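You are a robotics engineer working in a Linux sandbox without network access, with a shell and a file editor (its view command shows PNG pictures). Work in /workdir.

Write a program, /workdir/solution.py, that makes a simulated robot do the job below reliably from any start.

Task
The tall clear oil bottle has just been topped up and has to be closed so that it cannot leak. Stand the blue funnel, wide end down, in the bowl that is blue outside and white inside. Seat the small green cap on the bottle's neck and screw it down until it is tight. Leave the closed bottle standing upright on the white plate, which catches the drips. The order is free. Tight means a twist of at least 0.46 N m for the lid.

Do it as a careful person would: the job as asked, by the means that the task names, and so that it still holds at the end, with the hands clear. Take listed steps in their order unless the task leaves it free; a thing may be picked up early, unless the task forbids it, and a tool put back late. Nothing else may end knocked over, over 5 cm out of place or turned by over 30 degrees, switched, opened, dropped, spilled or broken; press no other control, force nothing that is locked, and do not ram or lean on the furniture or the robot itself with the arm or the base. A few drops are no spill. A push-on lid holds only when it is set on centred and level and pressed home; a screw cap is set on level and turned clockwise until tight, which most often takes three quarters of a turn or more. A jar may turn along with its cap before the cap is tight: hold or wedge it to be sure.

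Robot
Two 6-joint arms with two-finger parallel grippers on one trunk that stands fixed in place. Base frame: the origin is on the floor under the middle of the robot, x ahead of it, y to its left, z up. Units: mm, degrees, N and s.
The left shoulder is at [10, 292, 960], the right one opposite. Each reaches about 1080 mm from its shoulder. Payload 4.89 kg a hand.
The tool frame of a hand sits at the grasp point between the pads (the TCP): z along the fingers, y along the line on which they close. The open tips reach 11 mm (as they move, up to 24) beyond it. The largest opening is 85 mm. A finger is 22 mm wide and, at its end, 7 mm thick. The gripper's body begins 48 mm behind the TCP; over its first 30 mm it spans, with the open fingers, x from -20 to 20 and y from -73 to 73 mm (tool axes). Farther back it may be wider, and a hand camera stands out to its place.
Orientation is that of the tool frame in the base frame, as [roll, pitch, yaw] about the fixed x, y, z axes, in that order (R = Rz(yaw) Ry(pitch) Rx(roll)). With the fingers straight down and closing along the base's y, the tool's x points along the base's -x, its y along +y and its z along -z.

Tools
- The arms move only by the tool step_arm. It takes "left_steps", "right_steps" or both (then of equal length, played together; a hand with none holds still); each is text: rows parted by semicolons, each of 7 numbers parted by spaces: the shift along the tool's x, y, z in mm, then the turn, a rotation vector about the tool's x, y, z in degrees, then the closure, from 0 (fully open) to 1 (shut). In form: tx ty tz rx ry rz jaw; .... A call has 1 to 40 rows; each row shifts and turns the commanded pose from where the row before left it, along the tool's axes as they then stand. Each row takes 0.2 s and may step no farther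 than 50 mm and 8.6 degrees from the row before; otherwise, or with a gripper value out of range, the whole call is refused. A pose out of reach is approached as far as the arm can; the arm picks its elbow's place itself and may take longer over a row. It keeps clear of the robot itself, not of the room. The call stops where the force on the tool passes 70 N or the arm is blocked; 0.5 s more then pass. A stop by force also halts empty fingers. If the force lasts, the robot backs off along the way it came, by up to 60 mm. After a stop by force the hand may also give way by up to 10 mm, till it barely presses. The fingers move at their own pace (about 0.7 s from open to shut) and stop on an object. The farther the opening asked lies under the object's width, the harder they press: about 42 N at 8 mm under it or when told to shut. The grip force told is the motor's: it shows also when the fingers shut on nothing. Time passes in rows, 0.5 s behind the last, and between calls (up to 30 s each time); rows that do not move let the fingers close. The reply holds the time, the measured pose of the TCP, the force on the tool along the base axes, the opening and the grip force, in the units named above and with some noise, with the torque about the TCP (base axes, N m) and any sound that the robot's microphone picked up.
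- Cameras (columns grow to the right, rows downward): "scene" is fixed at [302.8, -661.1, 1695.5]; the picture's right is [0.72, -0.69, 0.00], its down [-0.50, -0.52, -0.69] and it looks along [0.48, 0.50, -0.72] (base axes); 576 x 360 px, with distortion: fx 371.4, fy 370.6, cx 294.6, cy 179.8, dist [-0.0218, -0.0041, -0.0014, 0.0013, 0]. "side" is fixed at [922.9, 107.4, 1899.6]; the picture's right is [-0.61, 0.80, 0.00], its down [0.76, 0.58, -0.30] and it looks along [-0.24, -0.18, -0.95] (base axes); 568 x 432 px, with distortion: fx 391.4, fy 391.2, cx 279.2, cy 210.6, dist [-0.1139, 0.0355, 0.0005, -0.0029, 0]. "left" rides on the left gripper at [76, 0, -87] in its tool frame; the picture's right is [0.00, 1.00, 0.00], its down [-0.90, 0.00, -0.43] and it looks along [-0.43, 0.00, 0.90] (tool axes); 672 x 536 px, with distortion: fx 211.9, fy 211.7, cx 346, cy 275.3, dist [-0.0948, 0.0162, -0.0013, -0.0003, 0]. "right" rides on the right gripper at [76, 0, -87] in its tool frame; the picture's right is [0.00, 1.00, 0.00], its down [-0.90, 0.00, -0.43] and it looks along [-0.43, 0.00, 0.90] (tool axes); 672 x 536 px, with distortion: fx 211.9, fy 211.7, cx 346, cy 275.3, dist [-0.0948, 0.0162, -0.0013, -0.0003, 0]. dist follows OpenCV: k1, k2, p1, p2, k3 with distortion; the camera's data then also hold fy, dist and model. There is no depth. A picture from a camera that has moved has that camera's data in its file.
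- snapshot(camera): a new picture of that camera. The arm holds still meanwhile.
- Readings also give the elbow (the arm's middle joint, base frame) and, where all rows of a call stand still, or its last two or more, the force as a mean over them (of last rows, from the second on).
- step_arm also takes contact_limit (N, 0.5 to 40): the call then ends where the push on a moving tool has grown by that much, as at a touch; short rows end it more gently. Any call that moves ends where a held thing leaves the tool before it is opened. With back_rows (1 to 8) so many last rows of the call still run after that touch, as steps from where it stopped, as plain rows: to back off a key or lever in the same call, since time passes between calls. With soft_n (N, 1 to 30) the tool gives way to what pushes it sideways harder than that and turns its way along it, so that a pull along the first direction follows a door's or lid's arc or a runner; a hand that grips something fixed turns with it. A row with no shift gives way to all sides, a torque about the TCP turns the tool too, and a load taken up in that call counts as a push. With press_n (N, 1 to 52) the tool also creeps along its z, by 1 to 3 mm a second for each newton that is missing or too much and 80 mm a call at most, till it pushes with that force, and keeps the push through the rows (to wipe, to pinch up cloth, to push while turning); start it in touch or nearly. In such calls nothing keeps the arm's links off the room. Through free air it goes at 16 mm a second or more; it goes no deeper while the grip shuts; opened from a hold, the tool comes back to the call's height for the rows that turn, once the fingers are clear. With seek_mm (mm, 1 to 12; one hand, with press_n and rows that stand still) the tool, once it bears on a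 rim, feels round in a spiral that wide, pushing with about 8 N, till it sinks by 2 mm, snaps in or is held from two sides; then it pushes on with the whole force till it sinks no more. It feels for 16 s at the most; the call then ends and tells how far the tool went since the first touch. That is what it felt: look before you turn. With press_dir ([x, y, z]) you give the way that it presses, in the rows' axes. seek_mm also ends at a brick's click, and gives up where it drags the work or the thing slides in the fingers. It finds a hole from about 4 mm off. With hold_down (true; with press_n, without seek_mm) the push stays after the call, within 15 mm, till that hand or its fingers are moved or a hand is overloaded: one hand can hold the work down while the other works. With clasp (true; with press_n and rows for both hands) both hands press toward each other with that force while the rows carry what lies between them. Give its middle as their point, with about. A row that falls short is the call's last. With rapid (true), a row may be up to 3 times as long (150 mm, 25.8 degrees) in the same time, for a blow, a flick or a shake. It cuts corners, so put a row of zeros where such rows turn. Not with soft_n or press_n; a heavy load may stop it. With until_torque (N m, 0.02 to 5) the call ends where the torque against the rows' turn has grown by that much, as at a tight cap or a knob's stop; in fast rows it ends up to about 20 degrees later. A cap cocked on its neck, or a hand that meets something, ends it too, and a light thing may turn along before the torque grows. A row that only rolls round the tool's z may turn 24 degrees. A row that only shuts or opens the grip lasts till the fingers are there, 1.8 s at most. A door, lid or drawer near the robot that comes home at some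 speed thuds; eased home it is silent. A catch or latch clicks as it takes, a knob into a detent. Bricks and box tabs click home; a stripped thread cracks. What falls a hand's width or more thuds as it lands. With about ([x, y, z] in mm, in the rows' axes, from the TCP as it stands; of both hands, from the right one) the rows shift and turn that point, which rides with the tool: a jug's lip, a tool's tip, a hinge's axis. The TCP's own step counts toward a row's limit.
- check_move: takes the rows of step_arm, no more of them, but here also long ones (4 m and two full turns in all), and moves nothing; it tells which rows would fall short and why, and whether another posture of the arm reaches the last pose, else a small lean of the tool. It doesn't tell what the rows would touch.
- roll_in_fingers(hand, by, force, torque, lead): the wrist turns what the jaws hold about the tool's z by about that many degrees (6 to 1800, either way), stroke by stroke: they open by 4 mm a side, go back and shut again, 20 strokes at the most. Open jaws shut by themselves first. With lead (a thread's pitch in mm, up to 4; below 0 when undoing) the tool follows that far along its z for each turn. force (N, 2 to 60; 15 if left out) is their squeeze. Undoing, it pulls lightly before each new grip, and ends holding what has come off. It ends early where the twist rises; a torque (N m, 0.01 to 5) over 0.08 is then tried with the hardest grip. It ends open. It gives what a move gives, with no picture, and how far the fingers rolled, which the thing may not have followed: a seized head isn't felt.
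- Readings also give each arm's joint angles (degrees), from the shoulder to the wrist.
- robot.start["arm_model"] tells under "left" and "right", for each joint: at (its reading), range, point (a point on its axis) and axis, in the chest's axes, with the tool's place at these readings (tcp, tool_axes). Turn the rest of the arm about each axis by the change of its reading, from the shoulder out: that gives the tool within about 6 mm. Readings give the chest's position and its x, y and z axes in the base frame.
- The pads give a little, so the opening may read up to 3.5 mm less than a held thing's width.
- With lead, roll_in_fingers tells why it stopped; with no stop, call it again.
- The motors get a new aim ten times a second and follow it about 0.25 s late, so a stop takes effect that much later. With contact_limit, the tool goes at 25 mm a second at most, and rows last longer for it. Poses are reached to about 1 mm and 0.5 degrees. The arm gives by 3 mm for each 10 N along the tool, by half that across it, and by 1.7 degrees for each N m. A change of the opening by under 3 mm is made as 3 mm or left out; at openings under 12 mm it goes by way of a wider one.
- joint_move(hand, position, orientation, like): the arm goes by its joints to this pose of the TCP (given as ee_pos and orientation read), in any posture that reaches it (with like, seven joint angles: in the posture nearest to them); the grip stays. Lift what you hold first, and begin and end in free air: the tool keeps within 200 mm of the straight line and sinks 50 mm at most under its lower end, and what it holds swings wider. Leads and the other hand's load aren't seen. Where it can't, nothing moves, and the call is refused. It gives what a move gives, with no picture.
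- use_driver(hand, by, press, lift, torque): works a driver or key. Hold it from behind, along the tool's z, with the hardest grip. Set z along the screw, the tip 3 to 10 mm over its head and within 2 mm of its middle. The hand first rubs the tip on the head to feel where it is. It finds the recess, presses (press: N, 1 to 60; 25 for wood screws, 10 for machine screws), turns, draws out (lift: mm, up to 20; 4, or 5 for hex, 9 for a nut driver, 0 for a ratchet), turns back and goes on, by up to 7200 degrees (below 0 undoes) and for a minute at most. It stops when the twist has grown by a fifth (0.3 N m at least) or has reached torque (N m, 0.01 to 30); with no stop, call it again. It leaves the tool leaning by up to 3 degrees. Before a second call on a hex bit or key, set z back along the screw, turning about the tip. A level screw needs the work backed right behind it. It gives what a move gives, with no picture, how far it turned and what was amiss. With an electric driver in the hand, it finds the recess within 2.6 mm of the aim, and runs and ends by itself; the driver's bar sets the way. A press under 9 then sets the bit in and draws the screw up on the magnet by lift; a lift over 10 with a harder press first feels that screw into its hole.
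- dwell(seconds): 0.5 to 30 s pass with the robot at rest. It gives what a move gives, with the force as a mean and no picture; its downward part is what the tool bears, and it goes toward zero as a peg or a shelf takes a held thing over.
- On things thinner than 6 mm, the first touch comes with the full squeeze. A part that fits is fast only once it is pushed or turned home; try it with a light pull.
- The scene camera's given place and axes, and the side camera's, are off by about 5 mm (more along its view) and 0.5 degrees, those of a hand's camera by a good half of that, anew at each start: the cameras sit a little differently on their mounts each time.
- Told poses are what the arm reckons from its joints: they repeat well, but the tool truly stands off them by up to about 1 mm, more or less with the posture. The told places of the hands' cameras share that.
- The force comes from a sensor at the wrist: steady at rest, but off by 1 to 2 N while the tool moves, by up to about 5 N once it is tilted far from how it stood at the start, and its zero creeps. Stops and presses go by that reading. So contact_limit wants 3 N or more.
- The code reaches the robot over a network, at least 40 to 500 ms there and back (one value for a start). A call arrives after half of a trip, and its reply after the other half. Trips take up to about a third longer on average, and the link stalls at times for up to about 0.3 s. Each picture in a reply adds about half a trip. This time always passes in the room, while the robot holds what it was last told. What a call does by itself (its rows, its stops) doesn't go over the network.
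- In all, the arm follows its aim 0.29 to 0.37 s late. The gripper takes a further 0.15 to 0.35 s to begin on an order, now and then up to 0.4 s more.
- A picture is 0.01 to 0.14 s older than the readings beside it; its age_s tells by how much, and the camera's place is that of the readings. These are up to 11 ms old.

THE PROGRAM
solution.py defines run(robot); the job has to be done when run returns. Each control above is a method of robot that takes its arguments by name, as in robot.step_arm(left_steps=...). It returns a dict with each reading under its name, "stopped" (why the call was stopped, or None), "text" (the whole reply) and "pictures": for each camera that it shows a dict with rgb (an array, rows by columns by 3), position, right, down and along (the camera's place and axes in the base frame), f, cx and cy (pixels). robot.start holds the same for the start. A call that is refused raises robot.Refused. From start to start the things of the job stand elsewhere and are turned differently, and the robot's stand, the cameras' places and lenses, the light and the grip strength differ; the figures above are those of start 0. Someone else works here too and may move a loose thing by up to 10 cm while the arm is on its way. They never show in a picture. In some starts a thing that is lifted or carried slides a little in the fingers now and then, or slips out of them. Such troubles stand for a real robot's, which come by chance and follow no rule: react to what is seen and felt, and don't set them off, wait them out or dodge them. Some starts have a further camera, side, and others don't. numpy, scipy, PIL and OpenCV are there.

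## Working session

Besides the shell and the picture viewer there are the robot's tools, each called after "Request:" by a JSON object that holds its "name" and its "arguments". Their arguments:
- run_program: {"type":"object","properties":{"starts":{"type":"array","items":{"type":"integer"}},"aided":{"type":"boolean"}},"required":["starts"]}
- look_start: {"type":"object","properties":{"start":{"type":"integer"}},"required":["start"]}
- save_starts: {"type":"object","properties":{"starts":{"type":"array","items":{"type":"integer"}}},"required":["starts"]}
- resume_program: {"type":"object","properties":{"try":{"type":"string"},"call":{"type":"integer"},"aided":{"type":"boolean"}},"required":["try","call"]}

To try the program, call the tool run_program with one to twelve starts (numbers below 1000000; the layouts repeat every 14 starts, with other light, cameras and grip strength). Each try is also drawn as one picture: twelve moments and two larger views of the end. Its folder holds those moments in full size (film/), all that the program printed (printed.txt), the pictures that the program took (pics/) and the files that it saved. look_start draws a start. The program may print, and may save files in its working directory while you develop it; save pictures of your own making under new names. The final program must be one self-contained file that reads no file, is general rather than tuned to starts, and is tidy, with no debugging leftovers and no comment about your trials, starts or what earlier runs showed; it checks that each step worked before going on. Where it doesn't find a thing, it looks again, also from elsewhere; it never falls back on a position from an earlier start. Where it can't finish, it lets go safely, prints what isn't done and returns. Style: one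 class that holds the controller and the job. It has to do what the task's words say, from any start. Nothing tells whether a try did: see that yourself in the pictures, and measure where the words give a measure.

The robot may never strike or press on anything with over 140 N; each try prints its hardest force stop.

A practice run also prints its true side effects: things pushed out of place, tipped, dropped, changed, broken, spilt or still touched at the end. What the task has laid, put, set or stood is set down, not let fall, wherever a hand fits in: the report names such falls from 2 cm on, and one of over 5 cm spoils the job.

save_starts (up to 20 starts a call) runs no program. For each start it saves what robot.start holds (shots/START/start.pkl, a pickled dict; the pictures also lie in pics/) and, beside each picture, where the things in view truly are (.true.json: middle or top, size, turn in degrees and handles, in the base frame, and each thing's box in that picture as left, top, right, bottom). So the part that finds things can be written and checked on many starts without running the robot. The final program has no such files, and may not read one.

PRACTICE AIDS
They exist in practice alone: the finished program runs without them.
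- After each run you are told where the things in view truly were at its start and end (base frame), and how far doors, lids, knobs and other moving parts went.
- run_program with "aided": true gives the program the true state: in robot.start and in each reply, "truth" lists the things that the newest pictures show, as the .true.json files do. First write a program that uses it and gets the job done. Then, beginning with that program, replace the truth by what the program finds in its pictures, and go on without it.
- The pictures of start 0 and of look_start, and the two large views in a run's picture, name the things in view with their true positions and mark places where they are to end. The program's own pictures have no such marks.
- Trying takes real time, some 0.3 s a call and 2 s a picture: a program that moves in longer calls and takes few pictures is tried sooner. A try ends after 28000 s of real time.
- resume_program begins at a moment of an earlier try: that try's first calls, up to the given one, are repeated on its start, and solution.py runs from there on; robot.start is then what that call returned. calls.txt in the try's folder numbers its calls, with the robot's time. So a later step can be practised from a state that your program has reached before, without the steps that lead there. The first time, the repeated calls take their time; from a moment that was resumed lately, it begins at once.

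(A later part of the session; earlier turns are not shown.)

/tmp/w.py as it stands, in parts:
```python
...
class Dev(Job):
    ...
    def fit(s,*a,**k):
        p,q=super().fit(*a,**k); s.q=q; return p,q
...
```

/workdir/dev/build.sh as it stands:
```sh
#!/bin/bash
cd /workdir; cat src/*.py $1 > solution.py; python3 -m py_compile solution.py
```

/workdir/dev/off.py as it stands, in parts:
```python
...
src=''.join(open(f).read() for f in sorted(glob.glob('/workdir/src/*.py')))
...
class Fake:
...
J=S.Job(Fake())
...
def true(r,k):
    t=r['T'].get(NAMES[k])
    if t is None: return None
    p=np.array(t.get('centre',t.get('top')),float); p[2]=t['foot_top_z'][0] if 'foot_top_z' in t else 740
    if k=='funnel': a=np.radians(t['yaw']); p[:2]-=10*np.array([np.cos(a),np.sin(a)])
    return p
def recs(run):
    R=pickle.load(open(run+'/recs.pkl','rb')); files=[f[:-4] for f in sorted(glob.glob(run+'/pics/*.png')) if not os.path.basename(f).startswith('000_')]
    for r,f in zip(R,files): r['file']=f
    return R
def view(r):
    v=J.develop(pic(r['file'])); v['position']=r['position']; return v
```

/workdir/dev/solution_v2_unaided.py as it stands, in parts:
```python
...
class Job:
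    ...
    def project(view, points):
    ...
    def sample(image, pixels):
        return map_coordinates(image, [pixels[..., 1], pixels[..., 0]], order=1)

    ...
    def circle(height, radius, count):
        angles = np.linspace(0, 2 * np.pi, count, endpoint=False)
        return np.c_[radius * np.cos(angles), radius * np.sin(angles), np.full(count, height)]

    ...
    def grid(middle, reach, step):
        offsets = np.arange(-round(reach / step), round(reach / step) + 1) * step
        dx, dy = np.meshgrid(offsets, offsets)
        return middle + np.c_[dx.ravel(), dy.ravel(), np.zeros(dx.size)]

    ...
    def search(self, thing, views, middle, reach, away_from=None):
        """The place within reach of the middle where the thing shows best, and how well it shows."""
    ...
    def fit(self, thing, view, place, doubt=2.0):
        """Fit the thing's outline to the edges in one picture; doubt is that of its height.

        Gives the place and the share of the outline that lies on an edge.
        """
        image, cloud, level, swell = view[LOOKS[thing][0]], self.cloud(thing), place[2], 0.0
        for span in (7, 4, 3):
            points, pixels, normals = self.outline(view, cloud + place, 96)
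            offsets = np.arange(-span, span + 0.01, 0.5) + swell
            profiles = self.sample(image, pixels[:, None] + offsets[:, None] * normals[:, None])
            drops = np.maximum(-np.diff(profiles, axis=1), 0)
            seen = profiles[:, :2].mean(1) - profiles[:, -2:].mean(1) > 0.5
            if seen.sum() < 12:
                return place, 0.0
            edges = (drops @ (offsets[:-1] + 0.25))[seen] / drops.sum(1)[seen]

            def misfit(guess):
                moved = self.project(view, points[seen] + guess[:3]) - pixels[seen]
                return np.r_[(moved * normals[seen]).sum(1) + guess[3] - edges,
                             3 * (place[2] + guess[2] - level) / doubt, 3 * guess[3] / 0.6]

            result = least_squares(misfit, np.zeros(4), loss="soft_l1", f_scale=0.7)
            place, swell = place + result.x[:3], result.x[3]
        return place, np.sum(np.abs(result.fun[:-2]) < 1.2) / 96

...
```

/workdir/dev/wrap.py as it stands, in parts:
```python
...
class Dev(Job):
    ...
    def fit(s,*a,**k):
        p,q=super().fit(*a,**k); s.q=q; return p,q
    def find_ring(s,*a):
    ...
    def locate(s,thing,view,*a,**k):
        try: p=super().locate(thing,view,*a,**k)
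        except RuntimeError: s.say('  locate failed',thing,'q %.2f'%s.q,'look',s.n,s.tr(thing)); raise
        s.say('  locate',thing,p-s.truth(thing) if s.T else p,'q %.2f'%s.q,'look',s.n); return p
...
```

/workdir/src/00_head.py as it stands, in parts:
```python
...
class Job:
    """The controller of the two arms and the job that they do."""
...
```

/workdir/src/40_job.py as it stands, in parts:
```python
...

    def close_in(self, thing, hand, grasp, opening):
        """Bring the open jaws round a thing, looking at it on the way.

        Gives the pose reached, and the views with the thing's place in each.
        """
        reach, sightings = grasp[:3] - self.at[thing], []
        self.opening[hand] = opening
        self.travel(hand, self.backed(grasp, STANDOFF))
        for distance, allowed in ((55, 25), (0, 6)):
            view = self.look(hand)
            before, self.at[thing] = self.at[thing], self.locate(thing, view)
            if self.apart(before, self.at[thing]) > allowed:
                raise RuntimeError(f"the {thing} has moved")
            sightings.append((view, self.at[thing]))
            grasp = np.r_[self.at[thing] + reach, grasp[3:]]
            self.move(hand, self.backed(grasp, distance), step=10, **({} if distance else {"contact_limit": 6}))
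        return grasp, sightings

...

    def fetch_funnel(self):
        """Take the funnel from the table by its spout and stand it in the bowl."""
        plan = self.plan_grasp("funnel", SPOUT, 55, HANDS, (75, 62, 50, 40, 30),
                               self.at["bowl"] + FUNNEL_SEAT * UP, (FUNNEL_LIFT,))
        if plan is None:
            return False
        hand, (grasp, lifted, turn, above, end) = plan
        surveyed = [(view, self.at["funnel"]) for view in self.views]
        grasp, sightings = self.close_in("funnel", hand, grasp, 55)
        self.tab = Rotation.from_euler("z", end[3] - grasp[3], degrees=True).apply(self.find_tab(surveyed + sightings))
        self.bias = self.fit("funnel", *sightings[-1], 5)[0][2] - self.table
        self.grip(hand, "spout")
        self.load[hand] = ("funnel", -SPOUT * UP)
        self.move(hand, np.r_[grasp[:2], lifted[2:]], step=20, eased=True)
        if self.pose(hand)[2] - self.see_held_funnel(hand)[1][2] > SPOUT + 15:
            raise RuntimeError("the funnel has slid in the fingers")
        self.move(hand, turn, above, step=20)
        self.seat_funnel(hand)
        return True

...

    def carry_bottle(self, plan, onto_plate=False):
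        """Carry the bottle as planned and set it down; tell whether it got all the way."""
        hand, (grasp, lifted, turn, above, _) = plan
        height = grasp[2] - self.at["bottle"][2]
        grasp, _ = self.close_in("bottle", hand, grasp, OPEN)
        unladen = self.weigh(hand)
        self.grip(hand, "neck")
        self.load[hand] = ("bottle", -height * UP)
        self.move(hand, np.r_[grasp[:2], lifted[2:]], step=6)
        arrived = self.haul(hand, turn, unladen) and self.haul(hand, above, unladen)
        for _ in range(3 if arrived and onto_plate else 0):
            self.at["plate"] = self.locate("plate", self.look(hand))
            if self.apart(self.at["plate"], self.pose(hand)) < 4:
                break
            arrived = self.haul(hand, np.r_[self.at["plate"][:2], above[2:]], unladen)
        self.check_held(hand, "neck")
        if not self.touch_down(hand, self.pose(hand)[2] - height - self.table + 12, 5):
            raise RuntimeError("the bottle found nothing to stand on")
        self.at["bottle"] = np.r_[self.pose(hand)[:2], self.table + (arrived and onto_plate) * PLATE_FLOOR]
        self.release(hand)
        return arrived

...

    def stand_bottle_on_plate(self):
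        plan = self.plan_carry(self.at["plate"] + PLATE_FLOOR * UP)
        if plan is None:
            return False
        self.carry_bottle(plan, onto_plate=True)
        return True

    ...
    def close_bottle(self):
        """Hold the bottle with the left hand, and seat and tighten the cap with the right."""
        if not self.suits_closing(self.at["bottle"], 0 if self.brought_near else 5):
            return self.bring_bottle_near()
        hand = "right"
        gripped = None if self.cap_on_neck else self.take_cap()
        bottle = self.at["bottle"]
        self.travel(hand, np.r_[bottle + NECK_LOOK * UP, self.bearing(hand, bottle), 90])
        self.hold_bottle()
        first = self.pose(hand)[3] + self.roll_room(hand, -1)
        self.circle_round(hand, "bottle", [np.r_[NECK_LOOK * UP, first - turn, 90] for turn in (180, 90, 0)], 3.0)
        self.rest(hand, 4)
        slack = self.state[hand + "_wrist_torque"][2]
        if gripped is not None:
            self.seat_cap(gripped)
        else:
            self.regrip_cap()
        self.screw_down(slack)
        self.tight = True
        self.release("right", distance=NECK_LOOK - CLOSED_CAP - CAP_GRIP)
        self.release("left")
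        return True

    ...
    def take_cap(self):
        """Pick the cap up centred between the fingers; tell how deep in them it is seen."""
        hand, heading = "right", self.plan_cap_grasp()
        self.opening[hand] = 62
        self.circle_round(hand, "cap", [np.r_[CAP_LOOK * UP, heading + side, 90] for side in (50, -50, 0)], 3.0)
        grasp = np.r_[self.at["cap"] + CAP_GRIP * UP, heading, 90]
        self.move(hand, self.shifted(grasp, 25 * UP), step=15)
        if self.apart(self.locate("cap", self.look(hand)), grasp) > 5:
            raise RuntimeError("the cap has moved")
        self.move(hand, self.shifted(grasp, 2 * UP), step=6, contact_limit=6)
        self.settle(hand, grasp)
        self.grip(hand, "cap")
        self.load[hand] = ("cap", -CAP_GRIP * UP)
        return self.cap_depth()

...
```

```bash
cd /workdir && for d in runs/037_*; do echo == $d; grep -i "bowl" $d/log.txt | grep -i locate | head -12; done
```

```text
== runs/037_start102
32   locate bowl [3.3 1.1 0.5] q 0.99 look 5
36   locate bowl [ 1.3 -0.4  0.5] q 1.00 look 6
40   locate bowl [1.4 1.1 0.5] q 1.00 look 7
44   locate bowl [0.4 1.5 0.5] q 1.00 look 8
122   locate bowl [0.5 0.8 0.5] q 0.55 look 21
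124   locate bowl [0.6 0.6 0.5] q 0.51 look 22
126   locate bowl [0.5 0.7 0.5] q 0.51 look 23
128   locate bowl [0.8 0.6 0.5] q 0.52 look 24
== runs/037_start106
34   locate bowl [2.8 1.2 0. ] q 0.84 look 5
38   locate bowl [ 1.  -0.3  0. ] q 1.00 look 6
42   locate bowl [0.4 0.8 0. ] q 1.00 look 7
46   locate bowl [-1.  1.  0.] q 1.00 look 8
127   locate bowl [-0.   0.8  0. ] q 0.48 look 21
129   locate bowl [-0.2  0.5  0. ] q 0.00 look 22
== runs/037_start83
31   locate bowl [-0.1  1.6 -0.3] q 0.80 look 5
35   locate bowl [ 1.9  1.6 -0.3] q 1.00 look 6
39   locate bowl [-1.1  1.7 -0.3] q 1.00 look 7
42   locate bowl [-1.9 -1.5 -0.3] q 1.00 look 8
114   locate bowl [ 0.8 -1.3 -0.3] q 0.55 look 21
115   locate bowl [ 2.2 -1.3 -0.3] q 0.00 look 22
== runs/037_start86
28   locate bowl [-3.   0.1  0.1] q 1.00 look 5
32   locate bowl [-0.3  2.2  0.2] q 1.00 look 6
36   locate bowl [-2.5 -0.3  0.2] q 1.00 look 7
39   locate bowl [-0.3 -2.4  0.2] q 1.00 look 8
123   locate bowl [ 0.5 -0.6  0.2] q 0.00 look 25
124   locate bowl [ 0.  -0.7  0.2] q 0.00 look 26
== runs/037_start88
32   locate bowl [-1.8 -2.7  0.3] q 0.99 look 5
37   locate bowl [-3.3  0.2  0.4] q 1.00 look 6
41   locate bowl [-2.4 -3.   0.4] q 1.00 look 7
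45   locate bowl [ 1.2 -2.6  0.4] q 1.00 look 8
== runs/037_start89
35   locate bowl [ 1.7 -2.7  0.6] q 0.91 look 5
40   locate bowl [-1.1 -1.6  0.6] q 1.00 look 6
44   locate bowl [ 0.1 -2.6  0.6] q 1.00 look 7
49   locate bowl [ 1.2 -1.2  0.6] q 1.00 look 8
138   locate bowl [-0.3 -1.2  0.6] q 0.00 look 21
140   locate bowl [-0.2 -0.9  0.6] q 0.60 look 22
== runs/037_start91
34   locate bowl [ 6.6  2.5 -0.1] q 1.00 look 5
38   locate bowl [ 3.4 -2.  -0.1] q 1.00 look 6
42   locate bowl [ 2.4  2.2 -0.1] q 1.00 look 7
46   locate bowl [-2.   2.8 -0.1] q 1.00 look 8
== runs/037_start92
35   locate bowl [ 6.4 -2.8  0. ] q 0.82 look 5
39   locate bowl [-1.8 -3.3  0. ] q 1.00 look 6
43   locate bowl [ 2.2 -3.7  0. ] q 1.00 look 7
47   locate bowl [3.4 1.3 0. ] q 1.00 look 8
== runs/037_start93
37   locate bowl [-2.5 -0.1  0.7] q 0.79 look 5
42   locate bowl [0.6 2.1 0.7] q 1.00 look 6
46   locate bowl [-2.4 -0.6  0.7] q 1.00 look 7
50   locate bowl [-0.  -3.7  0.7] q 1.00 look 8
157   locate bowl [ 0.7 -0.8  0.7] q 0.00 look 25
159   locate bowl [ 0.6 -0.7  0.7] q 0.60 look 26
== runs/037_start97
39   locate bowl [-0.9  1.4  0. ] q 0.78 look 5
44   locate bowl [1.4 2.2 0. ] q 1.00 look 6
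48   locate bowl [-1.9  1.5  0. ] q 1.00 look 7
52   locate bowl [-0.6 -2.   0. ] q 1.00 look 8
143   locate bowl [-1.3 -0.9  0. ] q 0.53 look 21
145   locate bowl [-1.3 -0.7  0. ] q 0.00 look 22
== runs/037_start98
31   locate bowl [ 6.9 -1.5 -0.3] q 0.80 look 5
35   locate bowl [-0.1 -3.2 -0.3] q 1.00 look 6
38   locate bowl [ 2.1 -1.3 -0.3] q 1.00 look 7
42   locate bowl [ 0.4  1.4 -0.3] q 1.00 look 8
117   locate bowl [-0.5 -1.1 -0.3] q 0.00 look 21
118   locate bowl [-1.2 -1.2 -0.3] q 0.64 look 22
120   locate bowl [-1.1 -1.1 -0.3] q 0.60 look 23
122   locate bowl [-1.2 -1.1 -0.3] q 0.64 look 24
123   locate bowl [-1.1 -1.1 -0.3] q 0.62 look 25
== runs/037_start99
33   locate bowl [ 4.2 -1.9  0.7] q 0.77 look 5
37   locate bowl [ 0.5 -0.9  0.7] q 1.00 look 6
41   locate bowl [ 1.  -1.1  0.7] q 1.00 look 7
45   locate bowl [ 1.4 -0.3  0.7] q 1.00 look 8
124   locate bowl [ 2.2 -0.3  0.7] q 0.29 look 21
126   locate failed bowl q 0.00 look 22 bowl:[753. 284. 740.] yaw -166.0 tilt None
163   locate bowl [ 1.8 -0.7  0.7] q 0.00 look 26
165   locate failed bowl q 0.00 look 27 bowl:[753. 285. 740.] yaw -166.0 tilt None
200   locate bowl [ 1.6 -1.7  0.7] q 0.00 look 31
202   locate bowl [ 1.4 -2.6  0.7] q 0.00 look 32
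204   locate bowl [ 1.7 -2.3  0.7] q 0.00 look 33
```

```bash
cd /workdir && ls runs/037_start99/pics | head -80; cat dev/off.py
```

```text
000_left.json
000_left.png
000_right.json
000_right.png
000_scene.json
000_scene.png
000_side.json
000_side.png
003_left.json
003_left.png
004_right.json
004_right.png
015_left.json
015_left.png
016_right.json
016_right.png
021_left.json
021_left.png
023_left.json
023_left.png
026_left.json
026_left.png
028_left.json
028_left.png
033_right.json
033_right.png
036_right.json
036_right.png
038_right.json
038_right.png
041_right.json
041_right.png
046_left.json
046_left.png
049_left.json
049_left.png
055_left.json
055_left.png
059_left.json
059_left.png
064_left.json
064_left.png
068_left.json
068_left.png
069_right.json
069_right.png
074_left.json
074_left.png
083_left.json
083_left.png
085_left.json
085_left.png
094_left.json
094_left.png
095_right.json
095_right.png
099_left.json
099_left.png
108_left.json
108_left.png
110_left.json
110_left.png
117_left.json
117_left.png
118_right.json
118_right.png
123_left.json
123_left.png
131_left.json
131_left.png
133_left.json
133_left.png
135_left.json
135_left.png
144_left.json
144_left.png
145_right.json
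145_right.png
import sys,pickle,glob,time,numpy as np,types
np.set_printoptions(precision=1,suppress=True,linewidth=200)
src=''.join(open(f).read() for f in sorted(glob.glob('/workdir/src/*.py')))
S=types.ModuleType('S'); exec(src,S.__dict__)
class Fake:
    Refused=KeyError
    def __init__(s,n=0): s.start=pickle.load(open(f'/workdir/shots/{n}/start.pkl','rb'))
J=S.Job(Fake())
import json,cv2,os
def pic(p):
    d=json.load(open(p+'.json')); d={k:(np.array(v) if isinstance(v,list) else v) for k,v in d.items()}
    d['rgb']=cv2.imread(p+'.png')[...,::-1]; return d
NAMES={'funnel':'funnel','bowl':'glaze bowl','plate':'plate','cap':'lid','bottle':'sunflower oil bottle'}
def true(r,k):
    t=r['T'].get(NAMES[k])
    if t is None: return None
    p=np.array(t.get('centre',t.get('top')),float); p[2]=t['foot_top_z'][0] if 'foot_top_z' in t else 740
    if k=='funnel': a=np.radians(t['yaw']); p[:2]-=10*np.array([np.cos(a),np.sin(a)])
    return p
def recs(run):
    R=pickle.load(open(run+'/recs.pkl','rb')); files=[f[:-4] for f in sorted(glob.glob(run+'/pics/*.png')) if not os.path.basename(f).startswith('000_')]
    for r,f in zip(R,files): r['file']=f
    return R
def view(r):
    v=J.develop(pic(r['file'])); v['position']=r['position']; return v
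```

```bash
cd /workdir && cat > dev/bowlq.py <<'E'
import sys; sys.path.insert(0,'dev')
from off import *
for run in sorted(sum((glob.glob(a) for a in sys.argv[1:]),[])):
    R=recs(run); out=[]
    for r in R:
        if 'see_held_funnel' in r['caller'] and 'line_up_funnel' in r['caller']:
            v=view(r); J.at=r['at']
            rough=J.search('filled',[v],J.at['bowl'],130)[0]
            fits=[J.fit('bowl',v,s,0.3) for s in (rough,*J.grid(J.at['bowl'],8,8))]
            p,q=max(fits,key=lambda f:f[1]); t=true(r,'bowl')
            R_=r['tool'][1]; pitch=np.degrees(np.arctan2(-R_[2,2],-R_[2,0]))
            out.append('%s q%.2f p%.0f e%s'%(os.path.basename(r['file'])[:3],q,pitch,(p-t)[:2] if t is not None else ''))
    print(run,' | '.join(out))
E
python3 dev/bowlq.py 'runs/037_*' 'runs/033_*'
python3 - <<'E'
from PIL import Image
ims=[Image.open(f'/workdir/runs/037_start99/pics/{n}_left.png') for n in ('083','085','133')]
W=Image.new('RGB',(672*3,536))
for i,m in enumerate(ims): W.paste(m,(672*i,0))
W.save('/workdir/dev/tmp_bowl.png')
E
```

```text
runs/033_start100 
runs/033_start101 
runs/033_start102 
runs/033_start103 
runs/033_start104 
runs/033_start105 
runs/033_start106 
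runs/033_start95 
runs/033_start96 
runs/033_start97 
runs/033_start98 
runs/033_start99 
runs/037_start102 083 q0.55 p75 e[0.5 0.8] | 086 q0.51 p75 e[0.6 0.6] | 088 q0.51 p76 e[0.5 0.7] | 090 q0.52 p76 e[0.8 0.6]
runs/037_start106 083 q0.48 p75 e[-0.   0.8] | 086 q0.60 p75 e[-0.2  0.5]
runs/037_start83 082 q0.56 p75 e[ 0.8 -1.3] | 085 q0.54 p75 e[ 2.2 -1.3]
runs/037_start86 093 q0.49 p75 e[ 0.5 -0.6] | 095 q0.59 p75 e[ 0.  -0.7]
runs/037_start88 
runs/037_start89 086 q0.48 p75 e[-0.3 -1.2] | 088 q0.60 p75 e[-0.2 -0.9]
runs/037_start91 
runs/037_start92 
runs/037_start93 097 q0.58 p75 e[ 0.7 -0.8] | 100 q0.60 p75 e[ 0.6 -0.7]
runs/037_start97 086 q0.53 p75 e[-1.3 -0.9] | 088 q0.49 p75 e[-1.3 -0.7]
runs/037_start98 082 q0.51 p62 e[-0.5 -1.1] | 085 q0.64 p62 e[-1.2 -1.2] | 087 q0.60 p62 e[-1.1 -1.1] | 089 q0.64 p62 e[-1.2 -1.1] | 091 q0.62 p62 e[-1.1 -1.1]
runs/037_start99 083 q0.33 p75 e[ 2.2 -0.3] | 085 q0.28 p75 e[ 2.4 -1.5] | 108 q0.33 p76 e[ 1.8 -0.7] | 110 q0.26 p76 e[ 2.7 -1.9] | 131 q0.55 p75 e[ 1.6 -1.7] | 133 q0.32 p75 e[ 1.4 -2.6] | 135 q0.33 p75 e[ 1.7 -2.3]
```

View /workdir/dev/tmp_bowl.png

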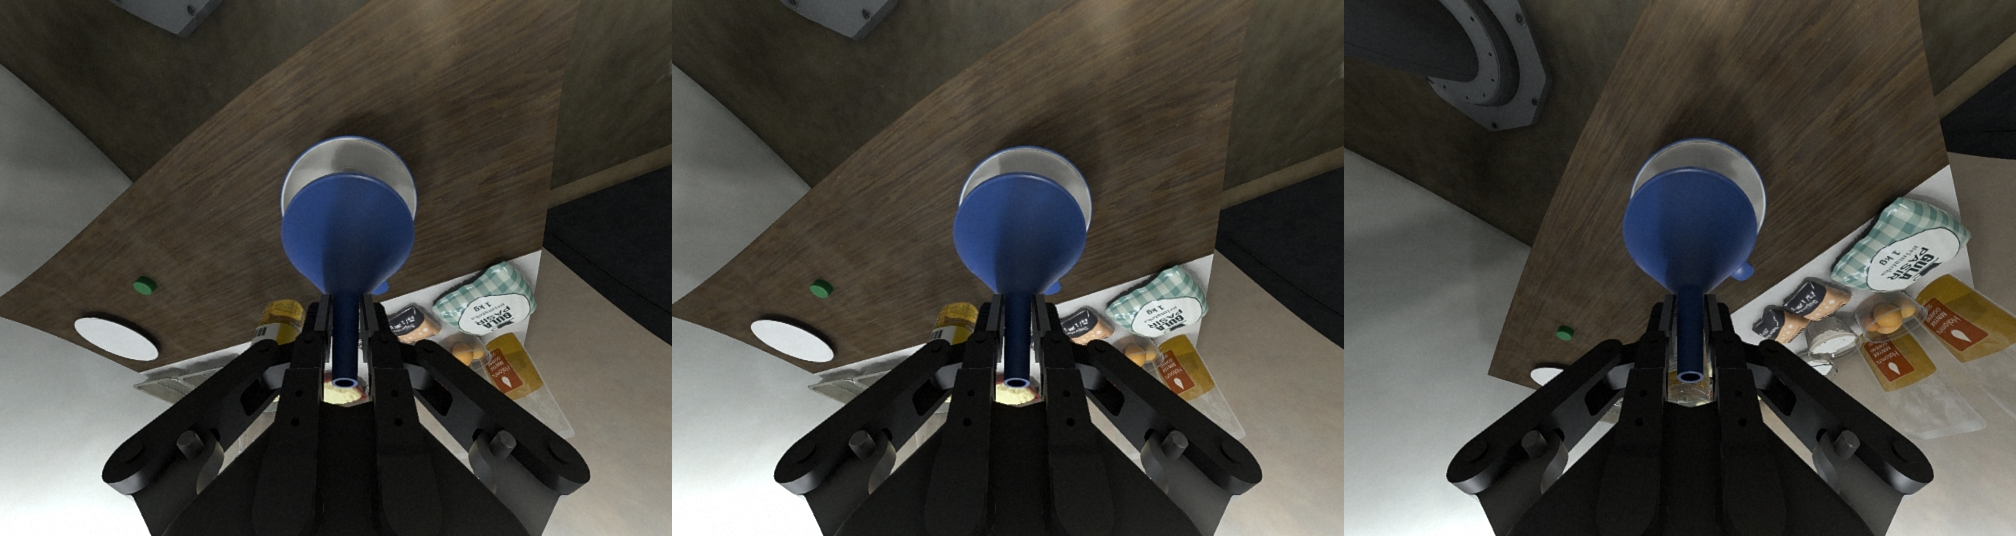

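```bash
cd /workdir && cat > dev/whitelevels.py <<'E'
import sys; sys.path.insert(0,'dev')
from off import *
rows=[]
for run in sorted(sum((glob.glob(a) for a in sys.argv[1:]),[])):
    try: R=recs(run)
    except Exception: continue
    for r in R:
        if 'line_up_funnel' in r['caller']:
            t=true(r,'bowl')
            if t is None: continue
            v=view(r)
            rgb=cv2.GaussianBlur(v['rgb'].astype(np.float32),(0,0),0.7); least=rgb.min(2); top=np.percentile(least,99)
            pin=J.project(v,J.circle(67,69,48)+t); pout=J.project(v,J.circle(67,84,48)+t)
            free=(J.sample(v['blue'],pin)<0.2)&(J.sample(v['blue'],pout)<0.2)&(pin[:,1]<290)
            if free.sum()<5: continue
            a=J.sample(least,pin)[free]/top; b=J.sample(least,pout)[free]/top
            rows.append((run,os.path.basename(r['file']),top,np.percentile(a,20),np.median(a),np.median(b),np.percentile(b,85)))
            break
for r in sorted(rows,key=lambda r:r[4]): print(r[0],r[1],'top %.0f in20 %.2f in %.2f out %.2f out85 %.2f'%r[2:])
E
python3 dev/whitelevels.py 'runs/037_*' 'runs/033_*' 'runs/032_*' 'runs/030_*' 'runs/02[0-9]_*' | awk 'NR<=25 || NR%8==0'; python3 dev/whitelevels.py 'runs/037_*' 'runs/033_*' 'runs/032_*' 'runs/030_*' 'runs/02[0-9]_*' | sort -k12 -n | tail -8
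```

```text
runs/023_start59 145_left top 244 in20 0.23 in 0.28 out 0.29 out85 0.34
runs/026_start69 150_left top 237 in20 0.43 in 0.47 out 0.18 out85 0.24
runs/033_start98 056_left top 227 in20 0.44 in 0.49 out 0.19 out85 0.27
runs/021_start59 139_left top 194 in20 0.44 in 0.49 out 0.19 out85 0.24
runs/037_start98 082_left top 242 in20 0.52 in 0.54 out 0.20 out85 0.22
runs/033_start97 059_left top 247 in20 0.42 in 0.54 out 0.18 out85 0.25
runs/032_start84 056_left top 229 in20 0.50 in 0.55 out 0.22 out85 0.27
runs/026_start57 056_left top 238 in20 0.46 in 0.55 out 0.21 out85 0.26
runs/026_start68 057_left top 229 in20 0.46 in 0.57 out 0.21 out85 0.27
runs/026_start75 058_left top 241 in20 0.48 in 0.57 out 0.25 out85 0.31
runs/026_start70 057_left top 254 in20 0.46 in 0.57 out 0.25 out85 0.32
runs/030_start68 057_left top 230 in20 0.44 in 0.57 out 0.21 out85 0.27
runs/032_start87 070_left top 212 in20 0.53 in 0.57 out 0.18 out85 0.30
runs/037_start99 083_left top 251 in20 0.43 in 0.57 out 0.16 out85 0.21
runs/026_start71 058_left top 216 in20 0.46 in 0.58 out 0.22 out85 0.28
runs/030_start60 066_left top 180 in20 0.48 in 0.58 out 0.21 out85 0.27
runs/026_start74 056_left top 191 in20 0.47 in 0.58 out 0.21 out85 0.25
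runs/032_start85 067_left top 245 in20 0.44 in 0.59 out 0.21 out85 0.26
runs/033_start99 057_left top 230 in20 0.46 in 0.59 out 0.22 out85 0.27
runs/026_start59 056_left top 222 in20 0.47 in 0.59 out 0.20 out85 0.27
runs/033_start102 057_left top 225 in20 0.47 in 0.60 out 0.21 out85 0.26
runs/032_start83 056_left top 221 in20 0.55 in 0.60 out 0.22 out85 0.25
runs/037_start89 086_left top 205 in20 0.51 in 0.60 out 0.18 out85 0.24
runs/032_start89 058_left top 225 in20 0.53 in 0.60 out 0.24 out85 0.31
runs/037_start93 097_left top 186 in20 0.53 in 0.60 out 0.22 out85 0.23
runs/032_start90 069_left top 241 in20 0.54 in 0.63 out 0.24 out85 0.33
runs/032_start91 057_left top 254 in20 0.56 in 0.66 out 0.25 out85 0.35
runs/033_start104 056_left top 254 in20 0.63 in 0.68 out 0.33 out85 0.41
runs/030_start66 057_left top 208 in20 0.59 in 0.71 out 0.27 out85 0.34
runs/030_start77 056_left top 254 in20 0.58 in 0.65 out 0.25 out85 0.36
runs/032_start94 057_left top 235 in20 0.57 in 0.71 out 0.25 out85 0.36
runs/030_start72 066_left top 243 in20 0.60 in 0.68 out 0.21 out85 0.37
runs/030_start80 057_left top 254 in20 0.53 in 0.72 out 0.25 out85 0.37
runs/032_start92 058_left top 254 in20 0.53 in 0.66 out 0.26 out85 0.38
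runs/030_start82 056_left top 254 in20 0.64 in 0.77 out 0.31 out85 0.39
runs/026_start76 059_left top 250 in20 0.61 in 0.67 out 0.33 out85 0.40
runs/033_start104 056_left top 254 in20 0.63 in 0.68 out 0.33 out85 0.41
```

```bash
cd /workdir && cat > dev/fitthr.py <<'E'
import sys; sys.path.insert(0,'dev')
from off import *
import off, types
from multiprocessing import Pool
def mk(thr):
    M=types.ModuleType('M'); exec(src.replace('profiles[:, -2:].mean(1) > 0.5','profiles[:, -2:].mean(1) > %g'%thr),M.__dict__); return M.Job(Fake())
THR=(0.5,0.35,0.25,0.15); Js=[mk(t) for t in THR]
def one(run):
    out=[]
    try: R=recs(run)
    except Exception: return out
    for r in R:
        c=r['caller']
        kind='bowl' if 'line_up_funnel' in c else 'plate' if ('carry_bottle' in c and 'close_in' not in c) else None
        if not kind: continue
        t=true(r,kind)
        if t is None: continue
        v=view(r); res=[]
        rough=J.search('filled' if kind=='bowl' else kind,[v],r['at'][kind],130)[0]
        for K in Js:
            fits=[K.fit(kind,v,s,0.3) for s in (rough,*K.grid(r['at'][kind],8,8))]
            p,q=max(fits,key=lambda f:f[1]); res+= [q,np.linalg.norm((p-t)[:2])]
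        out.append((run,os.path.basename(r['file']),kind,res))
    return out
runs=sorted(sum((glob.glob(a) for a in sys.argv[1:]),[]))
with Pool(4) as P: rows=sum(P.map(one,runs),[])
np.set_printoptions(precision=2)
for kind in ('bowl','plate'):
    A=np.array([r[3] for r in rows if r[2]==kind]); print(kind,len(A))
    for i,t in enumerate(THR): print(' thr',t,'q pct',np.percentile(A[:,2*i],[0,2,10,50]),'err pct',np.percentile(A[:,2*i+1],[50,90,98,100]))
    for r in sorted([r for r in rows if r[2]==kind],key=lambda r:r[3][0])[:8]: print('  ',r[0],r[1],np.array(r[3]))
E
nproc; time python3 dev/fitthr.py 'runs/037_*' 'runs/033_*' 'runs/032_*' 'runs/030_*' 'runs/026_*'
```

```text
2
bowl 159
 thr 0.5 q pct [0.26 0.33 0.49 0.59] err pct [1.24 2.36 3.11 3.95]
 thr 0.35 q pct [0.32 0.48 0.52 0.61] err pct [1.24 2.25 3.11 3.96]
 thr 0.25 q pct [0.47 0.49 0.54 0.62] err pct [1.24 2.24 3.08 3.96]
 thr 0.15 q pct [0.48 0.5  0.55 0.64] err pct [1.24 2.23 3.05 3.96]
   runs/037_start99 110_left [0.26 3.34 0.32 2.81 0.47 2.95 0.52 2.74]
   runs/037_start99 085_left [0.28 2.81 0.51 2.13 0.53 2.13 0.53 2.12]
   runs/037_start99 133_left [0.32 2.97 0.51 2.35 0.54 2.35 0.54 2.35]
   runs/037_start99 083_left [0.33 2.24 0.4  2.15 0.5  2.27 0.55 2.33]
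   runs/037_start99 108_left [0.33 1.92 0.48 1.92 0.52 1.96 0.55 1.95]
   runs/037_start99 135_left [0.33 2.86 0.52 3.11 0.55 3.02 0.55 3.02]
   runs/026_start69 152_left [0.35 1.82 0.46 1.95 0.59 2.01 0.6  2.01]
   runs/026_start59 056_left [0.42 2.69 0.53 1.78 0.58 1.71 0.61 1.65]
plate 62
 thr 0.5 q pct [0.71 0.71 0.72 0.73] err pct [1.16 2.43 3.46 3.87]
 thr 0.35 q pct [0.71 0.71 0.72 0.73] err pct [1.16 2.45 3.46 3.92]
 thr 0.25 q pct [0.71 0.71 0.72 0.73] err pct [1.17 2.46 3.46 3.92]
 thr 0.15 q pct [0.71 0.71 0.72 0.73] err pct [1.15 2.46 3.46 3.92]
   runs/026_start67 182_right [0.71 0.32 0.71 0.32 0.71 0.32 0.71 0.32]
   runs/030_start82 179_right [0.71 2.04 0.72 2.04 0.72 2.04 0.72 2.04]
   runs/033_start105 204_right [0.71 1.15 0.71 1.15 0.72 1.15 0.72 1.15]
   runs/033_start97 167_right [0.71 1.07 0.71 1.15 0.71 1.15 0.71 1.15]
   runs/033_start98 190_right [0.71 3.46 0.71 3.46 0.72 3.43 0.72 3.43]
   runs/026_start59 175_right [0.72 1.36 0.73 1.37 0.73 1.37 0.73 1.37]
   runs/026_start59 178_right [0.72 1.13 0.72 1.13 0.72 1.13 0.72 1.13]
   runs/026_start70 178_right [0.72 0.88 0.72 0.88 0.72 0.88 0.73 0.85]
real	1m43.666s
user	3m15.740s
sys	0m1.227s
```

```bash
cd /workdir && cat > dev/fitthr2.py <<'E'
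import sys; sys.path.insert(0,'dev')
from off import *
import off, types
from multiprocessing import Pool
def mk(thr):
    M=types.ModuleType('M'); exec(src.replace('profiles[:, -2:].mean(1) > 0.5','profiles[:, -2:].mean(1) > %g'%thr),M.__dict__); return M.Job(Fake())
THR=(0.5,0.25); Js=[mk(t) for t in THR]
def one(run):
    out=[]
    try: R=recs(run)
    except Exception: return out
    for r in R:
        c=r['caller']; v=None
        if 'line_up_funnel' in c:
            kind='held'; t=true(r,'funnel')
            if t is None: continue
            v=view(r); res=[]
            for K in Js:
                p,q=K.fit('funnel',v,r['tool'][0]+r['load'][r['cam']][1],5); res+=[q,np.linalg.norm((p-t)[:2]),p[2]-t[2]]
        else:
            kind='cap' if 'take_cap' in c and 'cap_depth' not in c else 'funnel' if 'fetch_funnel' in c and 'close_in' in c else 'closed' if 'stand_bottle_on_plate' in c and 'close_in' in c else None
            if not kind: continue
            thing='bottle' if kind=='closed' else kind
            t=true(r,'cap' if kind=='closed' else kind)
            if t is None: continue
            v=view(r); res=[]
            rough=J.search(kind,[v],r['at'][thing],130)[0]
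            for K in Js:
                fits=[K.fit(kind,v,s,0.3) for s in (rough,*K.grid(r['at'][thing],8,8))]
                p,q=max(fits,key=lambda f:f[1]); res+= [q,np.linalg.norm((p-t)[:2]),0]
        out.append((run,os.path.basename(r['file']),kind,res))
    return out
runs=sorted(sum((glob.glob(a) for a in sys.argv[1:]),[]))
with Pool(2) as P: rows=sum(P.map(one,runs),[])
np.set_printoptions(precision=2)
for kind in ('held','funnel','cap','closed'):
    A=np.array([r[3] for r in rows if r[2]==kind]); print(kind,len(A))
    if not len(A): continue
    for i,t in enumerate(THR): print(' thr',t,'q pct',np.percentile(A[:,3*i],[0,2,10,50]),'err pct',np.percentile(A[:,3*i+1],[50,90,98,100]),'dz',np.percentile(A[:,3*i+2],[0,10,50,90,100]))
    print('  max change',np.abs(A[:,4]-A[:,1]).max())
E
time python3 dev/fitthr2.py 'runs/037_*' 'runs/033_*' 'runs/032_*' 'runs/030_*'
```

```text
held 124
 thr 0.5 q pct [0.67 0.7  0.77 0.85] err pct [1.75 3.54 4.69 4.91] dz [-5.81 -3.21  0.51  5.15  6.94]
 thr 0.25 q pct [0.68 0.71 0.8  0.86] err pct [1.79 3.54 4.69 4.91] dz [-5.89 -3.17  0.56  5.23  7.01]
  max change 0.32151484072158354
funnel 122
 thr 0.5 q pct [0.8  0.85 0.86 0.89] err pct [1.02 1.96 2.63 5.13] dz [0. 0. 0. 0. 0.]
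 thr 0.25 q pct [0.82 0.86 0.87 0.89] err pct [1.04 1.96 2.63 5.15] dz [0. 0. 0. 0. 0.]
  max change 0.09497091539227709
cap 144
 thr 0.5 q pct [0.8  0.99 1.   1.  ] err pct [0.97 2.65 3.29 4.13] dz [0. 0. 0. 0. 0.]
 thr 0.25 q pct [0.94 1.   1.   1.  ] err pct [0.97 2.65 3.29 4.13] dz [0. 0. 0. 0. 0.]
  max change 0.03137831454985099
closed 0
real	1m6.919s
user	2m2.221s
sys	0m3.790s
```

```bash
cd /workdir && sed -i 's/profiles\[:, -2:\].mean(1) > 0.5/profiles[:, -2:].mean(1) > 0.25/' src/20_see.py && grep -n "mean(1) > 0.25" src/20_see.py
python3 - <<'E'
import re
p='/workdir/dev/wrap.py'; s=open(p).read()
s=s.replace("p,q=super().fit(*a,**k); s.q=q; return p,q","p,q=super().fit(*a,**k); s.q=max(getattr(s,'q',0),q); return p,q")
s=s.replace("        try: p=super().locate(thing,view,*a,**k)","        s.q=0\n        try: p=super().locate(thing,view,*a,**k)")
open(p,'w').write(s)
E
dev/build.sh dev/wrap.py
for d in runs/02[0-9]_* runs/03[0-4]_*; do grep -h "Setback" $d/printed.txt 2>/dev/null | sed "s|^|$(basename $d) |"; done | cut -c1-140; ls -d runs/02[0-9]_* runs/03[0-4]_* | wc -l
```

```text
113:            seen = profiles[:, :2].mean(1) - profiles[:, -2:].mean(1) > 0.25
021_start59 Setback: the bowl is not where it was.
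021_start59 Setback: the funnel is not where it was.
022_start59 Setback: the bowl is not where it was.
022_start59 Setback: the funnel is not where it was.
023_start59 Setback: the bowl is not where it was.
023_start59 Setback: the left hand stopped in row 7 (left hand): the held thing left the tool; the commanded pose is now the measured one.
023_start59 Setback: the left hand stopped in row 7 (left hand): the held thing left the tool; the commanded pose is now the measured one.
023_start59 Setback: the left hand stopped in row 9 (left hand): the held thing left the tool; the commanded pose is now the measured one.
023_start59 Setback: the funnel is not seen in the hand.
026_start73 Setback: the funnel has moved.
030_start60 Setback: the funnel has moved.
030_start72 Setback: the funnel has moved.
030_start78 Setback: the funnel has moved.
030_start81 Setback: the funnel has moved.
031_start1004 Setback: the funnel has moved.
031_start1008 Setback: the funnel has moved.
031_start1008 Setback: the bowl is not where it was.
032_start85 Setback: the funnel has moved.
032_start87 Setback: the funnel has moved.
032_start90 Setback: the funnel has moved.
033_start101 Setback: the funnel has moved.
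033_start105 Setback: the funnel has moved.
033_start95 Setback: the funnel has moved.
033_start96 Setback: the funnel has moved.
033_start96 Setback: the left hand stopped in row 14 (left hand): the held thing left the tool; the commanded pose is now the measured one.
034_start2003 Setback: the left hand stopped in row 6 (left hand): the held thing left the tool; the commanded pose is now the measured one.
034_start2003 Setback: the left hand stopped in row 8 (left hand): the held thing left the tool; the commanded pose is now the measured one.
034_start2003 Setback: the funnel has moved.
034_start2006 Setback: the funnel has moved.
81
```

Request:
{"name": "run_program", "arguments": {"starts": [2003,96,59,84,68,1008,107,108,109,110,111,112], "aided": true}}

```text
start 2003: the program ran to its end; ended at 413 s after 190 calls; force stops 0; side effects: none; picture: runs/038_start2003/film.png
truly, at the start (base frame, mm): funnel middle [783.0, 73.0, 802.0], turned -5.0 degrees; glaze bowl top [751.0, 285.0, 748.0], turned -165.0 degrees; sunflower oil bottle middle [919.0, 63.0, 876.0], turned 170.0 degrees; plate top [817.0, -424.0, 746.0], turned 56.0 degrees
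truly, at the end (base frame, mm): funnel middle [749.0, 285.0, 861.0], turned 6.0 degrees; glaze bowl top [749.0, 285.0, 748.0], turned -161.0 degrees; sunflower oil bottle middle [816.0, -424.0, 883.0], turned 124.0 degrees; plate top [817.0, -424.0, 746.0], turned 56.0 degrees; lid middle [816.0, -424.0, 1014.0], turned 76.0 degrees
The cap took 0.70 N m after 275 degrees.
The job is done.
cpu 33

start 96: the program ran to its end; ended at 307 s after 164 calls; force stops 0; side effects: none; picture: runs/038_start96/film.png
truly, at the start (base frame, mm): funnel middle [775.0, 76.0, 802.0], turned 43.0 degrees; glaze bowl top [872.0, 363.0, 748.0], turned 163.0 degrees; sunflower oil bottle middle [962.0, -38.0, 876.0], turned -47.0 degrees; plate top [899.0, -481.0, 746.0], turned -9.0 degrees
truly, at the end (base frame, mm): funnel middle [871.0, 361.0, 860.0], turned 69.0 degrees; glaze bowl top [871.0, 361.0, 748.0], turned 165.0 degrees; sunflower oil bottle middle [896.0, -479.0, 883.0], turned -71.0 degrees; plate top [899.0, -481.0, 746.0], turned -9.0 degrees
The cap took 0.67 N m after 262 degrees.
The job is done.
cpu 28

start 59: the program ran to its end; ended at 336 s after 177 calls; force stops 0; side effects: none; picture: runs/038_start59/film.png
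truly, at the start (base frame, mm): funnel middle [706.0, 126.0, 802.0], turned -135.0 degrees; glaze bowl top [769.0, 452.0, 748.0], turned 136.0 degrees; sunflower oil bottle middle [862.0, 87.0, 876.0], turned -70.0 degrees; plate top [694.0, -437.0, 746.0], turned -138.0 degrees; lid middle [680.0, -150.0, 749.0], turned -90.0 degrees
truly, at the end (base frame, mm): funnel middle [768.0, 453.0, 860.0], turned -100.0 degrees; glaze bowl top [769.0, 452.0, 748.0], turned 136.0 degrees; sunflower oil bottle middle [695.0, -436.0, 883.0], turned -120.0 degrees; plate top [694.0, -437.0, 746.0], turned -138.0 degrees; lid middle [695.0, -436.0, 1014.0], turned 135.0 degrees
Setback: the funnel has moved.
The cap took 0.68 N m after 279 degrees.
The job is done.
cpu 29

start 84: the program ran to its end; ended at 308 s after 160 calls; force stops 0; side effects: none; picture: runs/038_start84/film.png
truly, at the start (base frame, mm): funnel middle [743.0, -54.0, 802.0], turned -180.0 degrees; glaze bowl top [869.0, 254.0, 748.0], turned -9.0 degrees; sunflower oil bottle middle [890.0, 46.0, 876.0], turned -94.0 degrees; plate top [758.0, -462.0, 746.0], turned 70.0 degrees
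truly, at the end (base frame, mm): funnel middle [869.0, 254.0, 860.0], turned -152.0 degrees; glaze bowl top [869.0, 254.0, 748.0], turned -9.0 degrees; sunflower oil bottle middle [754.0, -463.0, 883.0], turned -133.0 degrees; plate top [758.0, -462.0, 746.0], turned 70.0 degrees; lid middle [754.0, -463.0, 1014.0], turned 80.0 degrees
The cap took 0.69 N m after 262 degrees.
The job is done.
cpu 28

start 68: the program ran to its end; ended at 346 s after 165 calls; force stops 0; side effects: none; picture: runs/038_start68/film.png
truly, at the start (base frame, mm): funnel middle [775.0, 76.0, 802.0], turned 43.0 degrees; glaze bowl top [872.0, 363.0, 748.0], turned 163.0 degrees; sunflower oil bottle middle [962.0, -38.0, 876.0], turned -47.0 degrees; plate top [899.0, -481.0, 746.0], turned -9.0 degrees
truly, at the end (base frame, mm): funnel middle [870.0, 361.0, 860.0], turned 68.0 degrees; glaze bowl top [869.0, 361.0, 748.0], turned 164.0 degrees; sunflower oil bottle middle [896.0, -481.0, 883.0], turned -72.0 degrees; plate top [899.0, -481.0, 746.0], turned -9.0 degrees
The cap took 0.66 N m after 264 degrees.
The job is done.
cpu 27

start 1008: the program ran to its end; ended at 310 s after 164 calls; force stops 0; side effects: none; picture: runs/038_start1008/film.png
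truly, at the start (base frame, mm): funnel middle [743.0, -54.0, 802.0], turned -180.0 degrees; glaze bowl top [869.0, 254.0, 748.0], turned -9.0 degrees; sunflower oil bottle middle [890.0, 46.0, 876.0], turned -94.0 degrees; plate top [758.0, -462.0, 746.0], turned 70.0 degrees
truly, at the end (base frame, mm): funnel middle [868.0, 254.0, 859.0], turned -150.0 degrees; glaze bowl top [869.0, 255.0, 748.0], turned -10.0 degrees; sunflower oil bottle middle [761.0, -461.0, 883.0], turned -139.0 degrees; plate top [758.0, -462.0, 746.0], turned 70.0 degrees; lid middle [761.0, -461.0, 1014.0], turned 75.0 degrees
The cap took 0.69 N m after 269 degrees.
The job is done.
cpu 28

start 107: the program ran to its end; ended at 294 s after 148 calls; force stops 0; side effects: none; picture: runs/038_start107/film.png
truly, at the start (base frame, mm): funnel middle [641.0, 1.0, 802.0], turned -140.0 degrees; glaze bowl top [710.0, 314.0, 748.0], turned 143.0 degrees; sunflower oil bottle middle [842.0, -247.0, 876.0], turned -98.0 degrees; plate top [691.0, -528.0, 746.0], turned -170.0 degrees
truly, at the end (base frame, mm): funnel middle [712.0, 317.0, 860.0], turned -114.0 degrees; glaze bowl top [712.0, 317.0, 748.0], turned 143.0 degrees; sunflower oil bottle middle [697.0, -527.0, 883.0], turned -121.0 degrees; plate top [691.0, -528.0, 746.0], turned -170.0 degrees; lid middle [697.0, -527.0, 1014.0], turned 133.0 degrees
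The cap took 0.63 N m after 271 degrees.
The job is done.
cpu 24

start 108: the program ran to its end; ended at 399 s after 186 calls; force stops 0; side effects: none; picture: runs/038_start108/film.png
truly, at the start (base frame, mm): funnel middle [740.0, 95.0, 802.0], turned -127.0 degrees; glaze bowl top [808.0, 336.0, 748.0], turned -55.0 degrees; sunflower oil bottle middle [980.0, 108.0, 876.0], turned -43.0 degrees; plate top [845.0, -532.0, 746.0], turned -138.0 degrees
truly, at the end (base frame, mm): funnel middle [807.0, 337.0, 860.0], turned -111.0 degrees; glaze bowl top [806.0, 337.0, 748.0], turned -48.0 degrees; sunflower oil bottle middle [846.0, -529.0, 883.0], turned -96.0 degrees; plate top [845.0, -532.0, 746.0], turned -138.0 degrees; lid middle [846.0, -529.0, 1014.0], turned 45.0 degrees
Setback: the funnel has moved.
The cap took 0.69 N m after 265 degrees.
The job is done.
cpu 33

start 109: the program ran to its end; ended at 326 s after 178 calls; force stops 0; side effects: none; picture: runs/038_start109/film.png
truly, at the start (base frame, mm): funnel middle [686.0, 58.0, 802.0], turned 122.0 degrees; glaze bowl top [688.0, 398.0, 748.0], turned 29.0 degrees; sunflower oil bottle middle [832.0, 72.0, 876.0], turned 76.0 degrees; plate top [738.0, -491.0, 746.0], turned 125.0 degrees; lid middle [730.0, -200.0, 749.0], turned -90.0 degrees
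truly, at the end (base frame, mm): funnel middle [690.0, 399.0, 859.0], turned 152.0 degrees; glaze bowl top [690.0, 398.0, 748.0], turned 31.0 degrees; sunflower oil bottle middle [734.0, -493.0, 883.0], turned 24.0 degrees; plate top [738.0, -491.0, 746.0], turned 125.0 degrees; lid middle [734.0, -493.0, 1014.0], turned 133.0 degrees
Setback: the funnel has moved.
The cap took 0.72 N m after 279 degrees.
The job is done.
cpu 27

start 110: the program ran to its end; ended at 365 s after 165 calls; force stops 0; side effects: none; picture: runs/038_start110/film.png
truly, at the start (base frame, mm): funnel middle [775.0, 76.0, 802.0], turned 43.0 degrees; glaze bowl top [872.0, 363.0, 748.0], turned 163.0 degrees; sunflower oil bottle middle [962.0, -38.0, 876.0], turned -47.0 degrees; plate top [899.0, -481.0, 746.0], turned -9.0 degrees
truly, at the end (base frame, mm): funnel middle [870.0, 361.0, 859.0], turned 66.0 degrees; glaze bowl top [871.0, 361.0, 748.0], turned 165.0 degrees; sunflower oil bottle middle [895.0, -481.0, 883.0], turned -70.0 degrees; plate top [899.0, -481.0, 746.0], turned -9.0 degrees
The cap took 0.68 N m after 271 degrees.
The job is done.
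cpu 28

start 111: the program ran to its end; ended at 292 s after 150 calls; force stops 0; side effects: none; picture: runs/038_start111/film.png
truly, at the start (base frame, mm): funnel middle [929.0, -57.0, 802.0], turned 3.0 degrees; glaze bowl top [739.0, 243.0, 748.0], turned -140.0 degrees; sunflower oil bottle middle [793.0, -92.0, 876.0], turned 6.0 degrees; plate top [799.0, -407.0, 746.0], turned -176.0 degrees
truly, at the end (base frame, mm): funnel middle [738.0, 245.0, 859.0], turned 17.0 degrees; glaze bowl top [738.0, 245.0, 748.0], turned -143.0 degrees; sunflower oil bottle middle [803.0, -410.0, 883.0], turned -23.0 degrees; plate top [799.0, -407.0, 746.0], turned -176.0 degrees; lid middle [803.0, -410.0, 1014.0], turned 115.0 degrees
Setback: the funnel has moved.
The cap took 0.70 N m after 274 degrees.
The job is done.
cpu 26

start 112: the program ran to its end; ended at 316 s after 161 calls; force stops 0; side effects: none; picture: runs/038_start112/film.png
truly, at the start (base frame, mm): funnel middle [743.0, -54.0, 802.0], turned -180.0 degrees; glaze bowl top [869.0, 254.0, 748.0], turned -9.0 degrees; sunflower oil bottle middle [890.0, 46.0, 876.0], turned -94.0 degrees; plate top [758.0, -462.0, 746.0], turned 70.0 degrees
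truly, at the end (base frame, mm): funnel middle [869.0, 254.0, 861.0], turned -157.0 degrees; glaze bowl top [869.0, 254.0, 748.0], turned -8.0 degrees; sunflower oil bottle middle [759.0, -461.0, 883.0], turned -141.0 degrees; plate top [758.0, -462.0, 746.0], turned 70.0 degrees; lid middle [759.0, -461.0, 1014.0], turned 79.0 degrees
The cap took 0.70 N m after 271 degrees.
The job is done.
cpu 28
```

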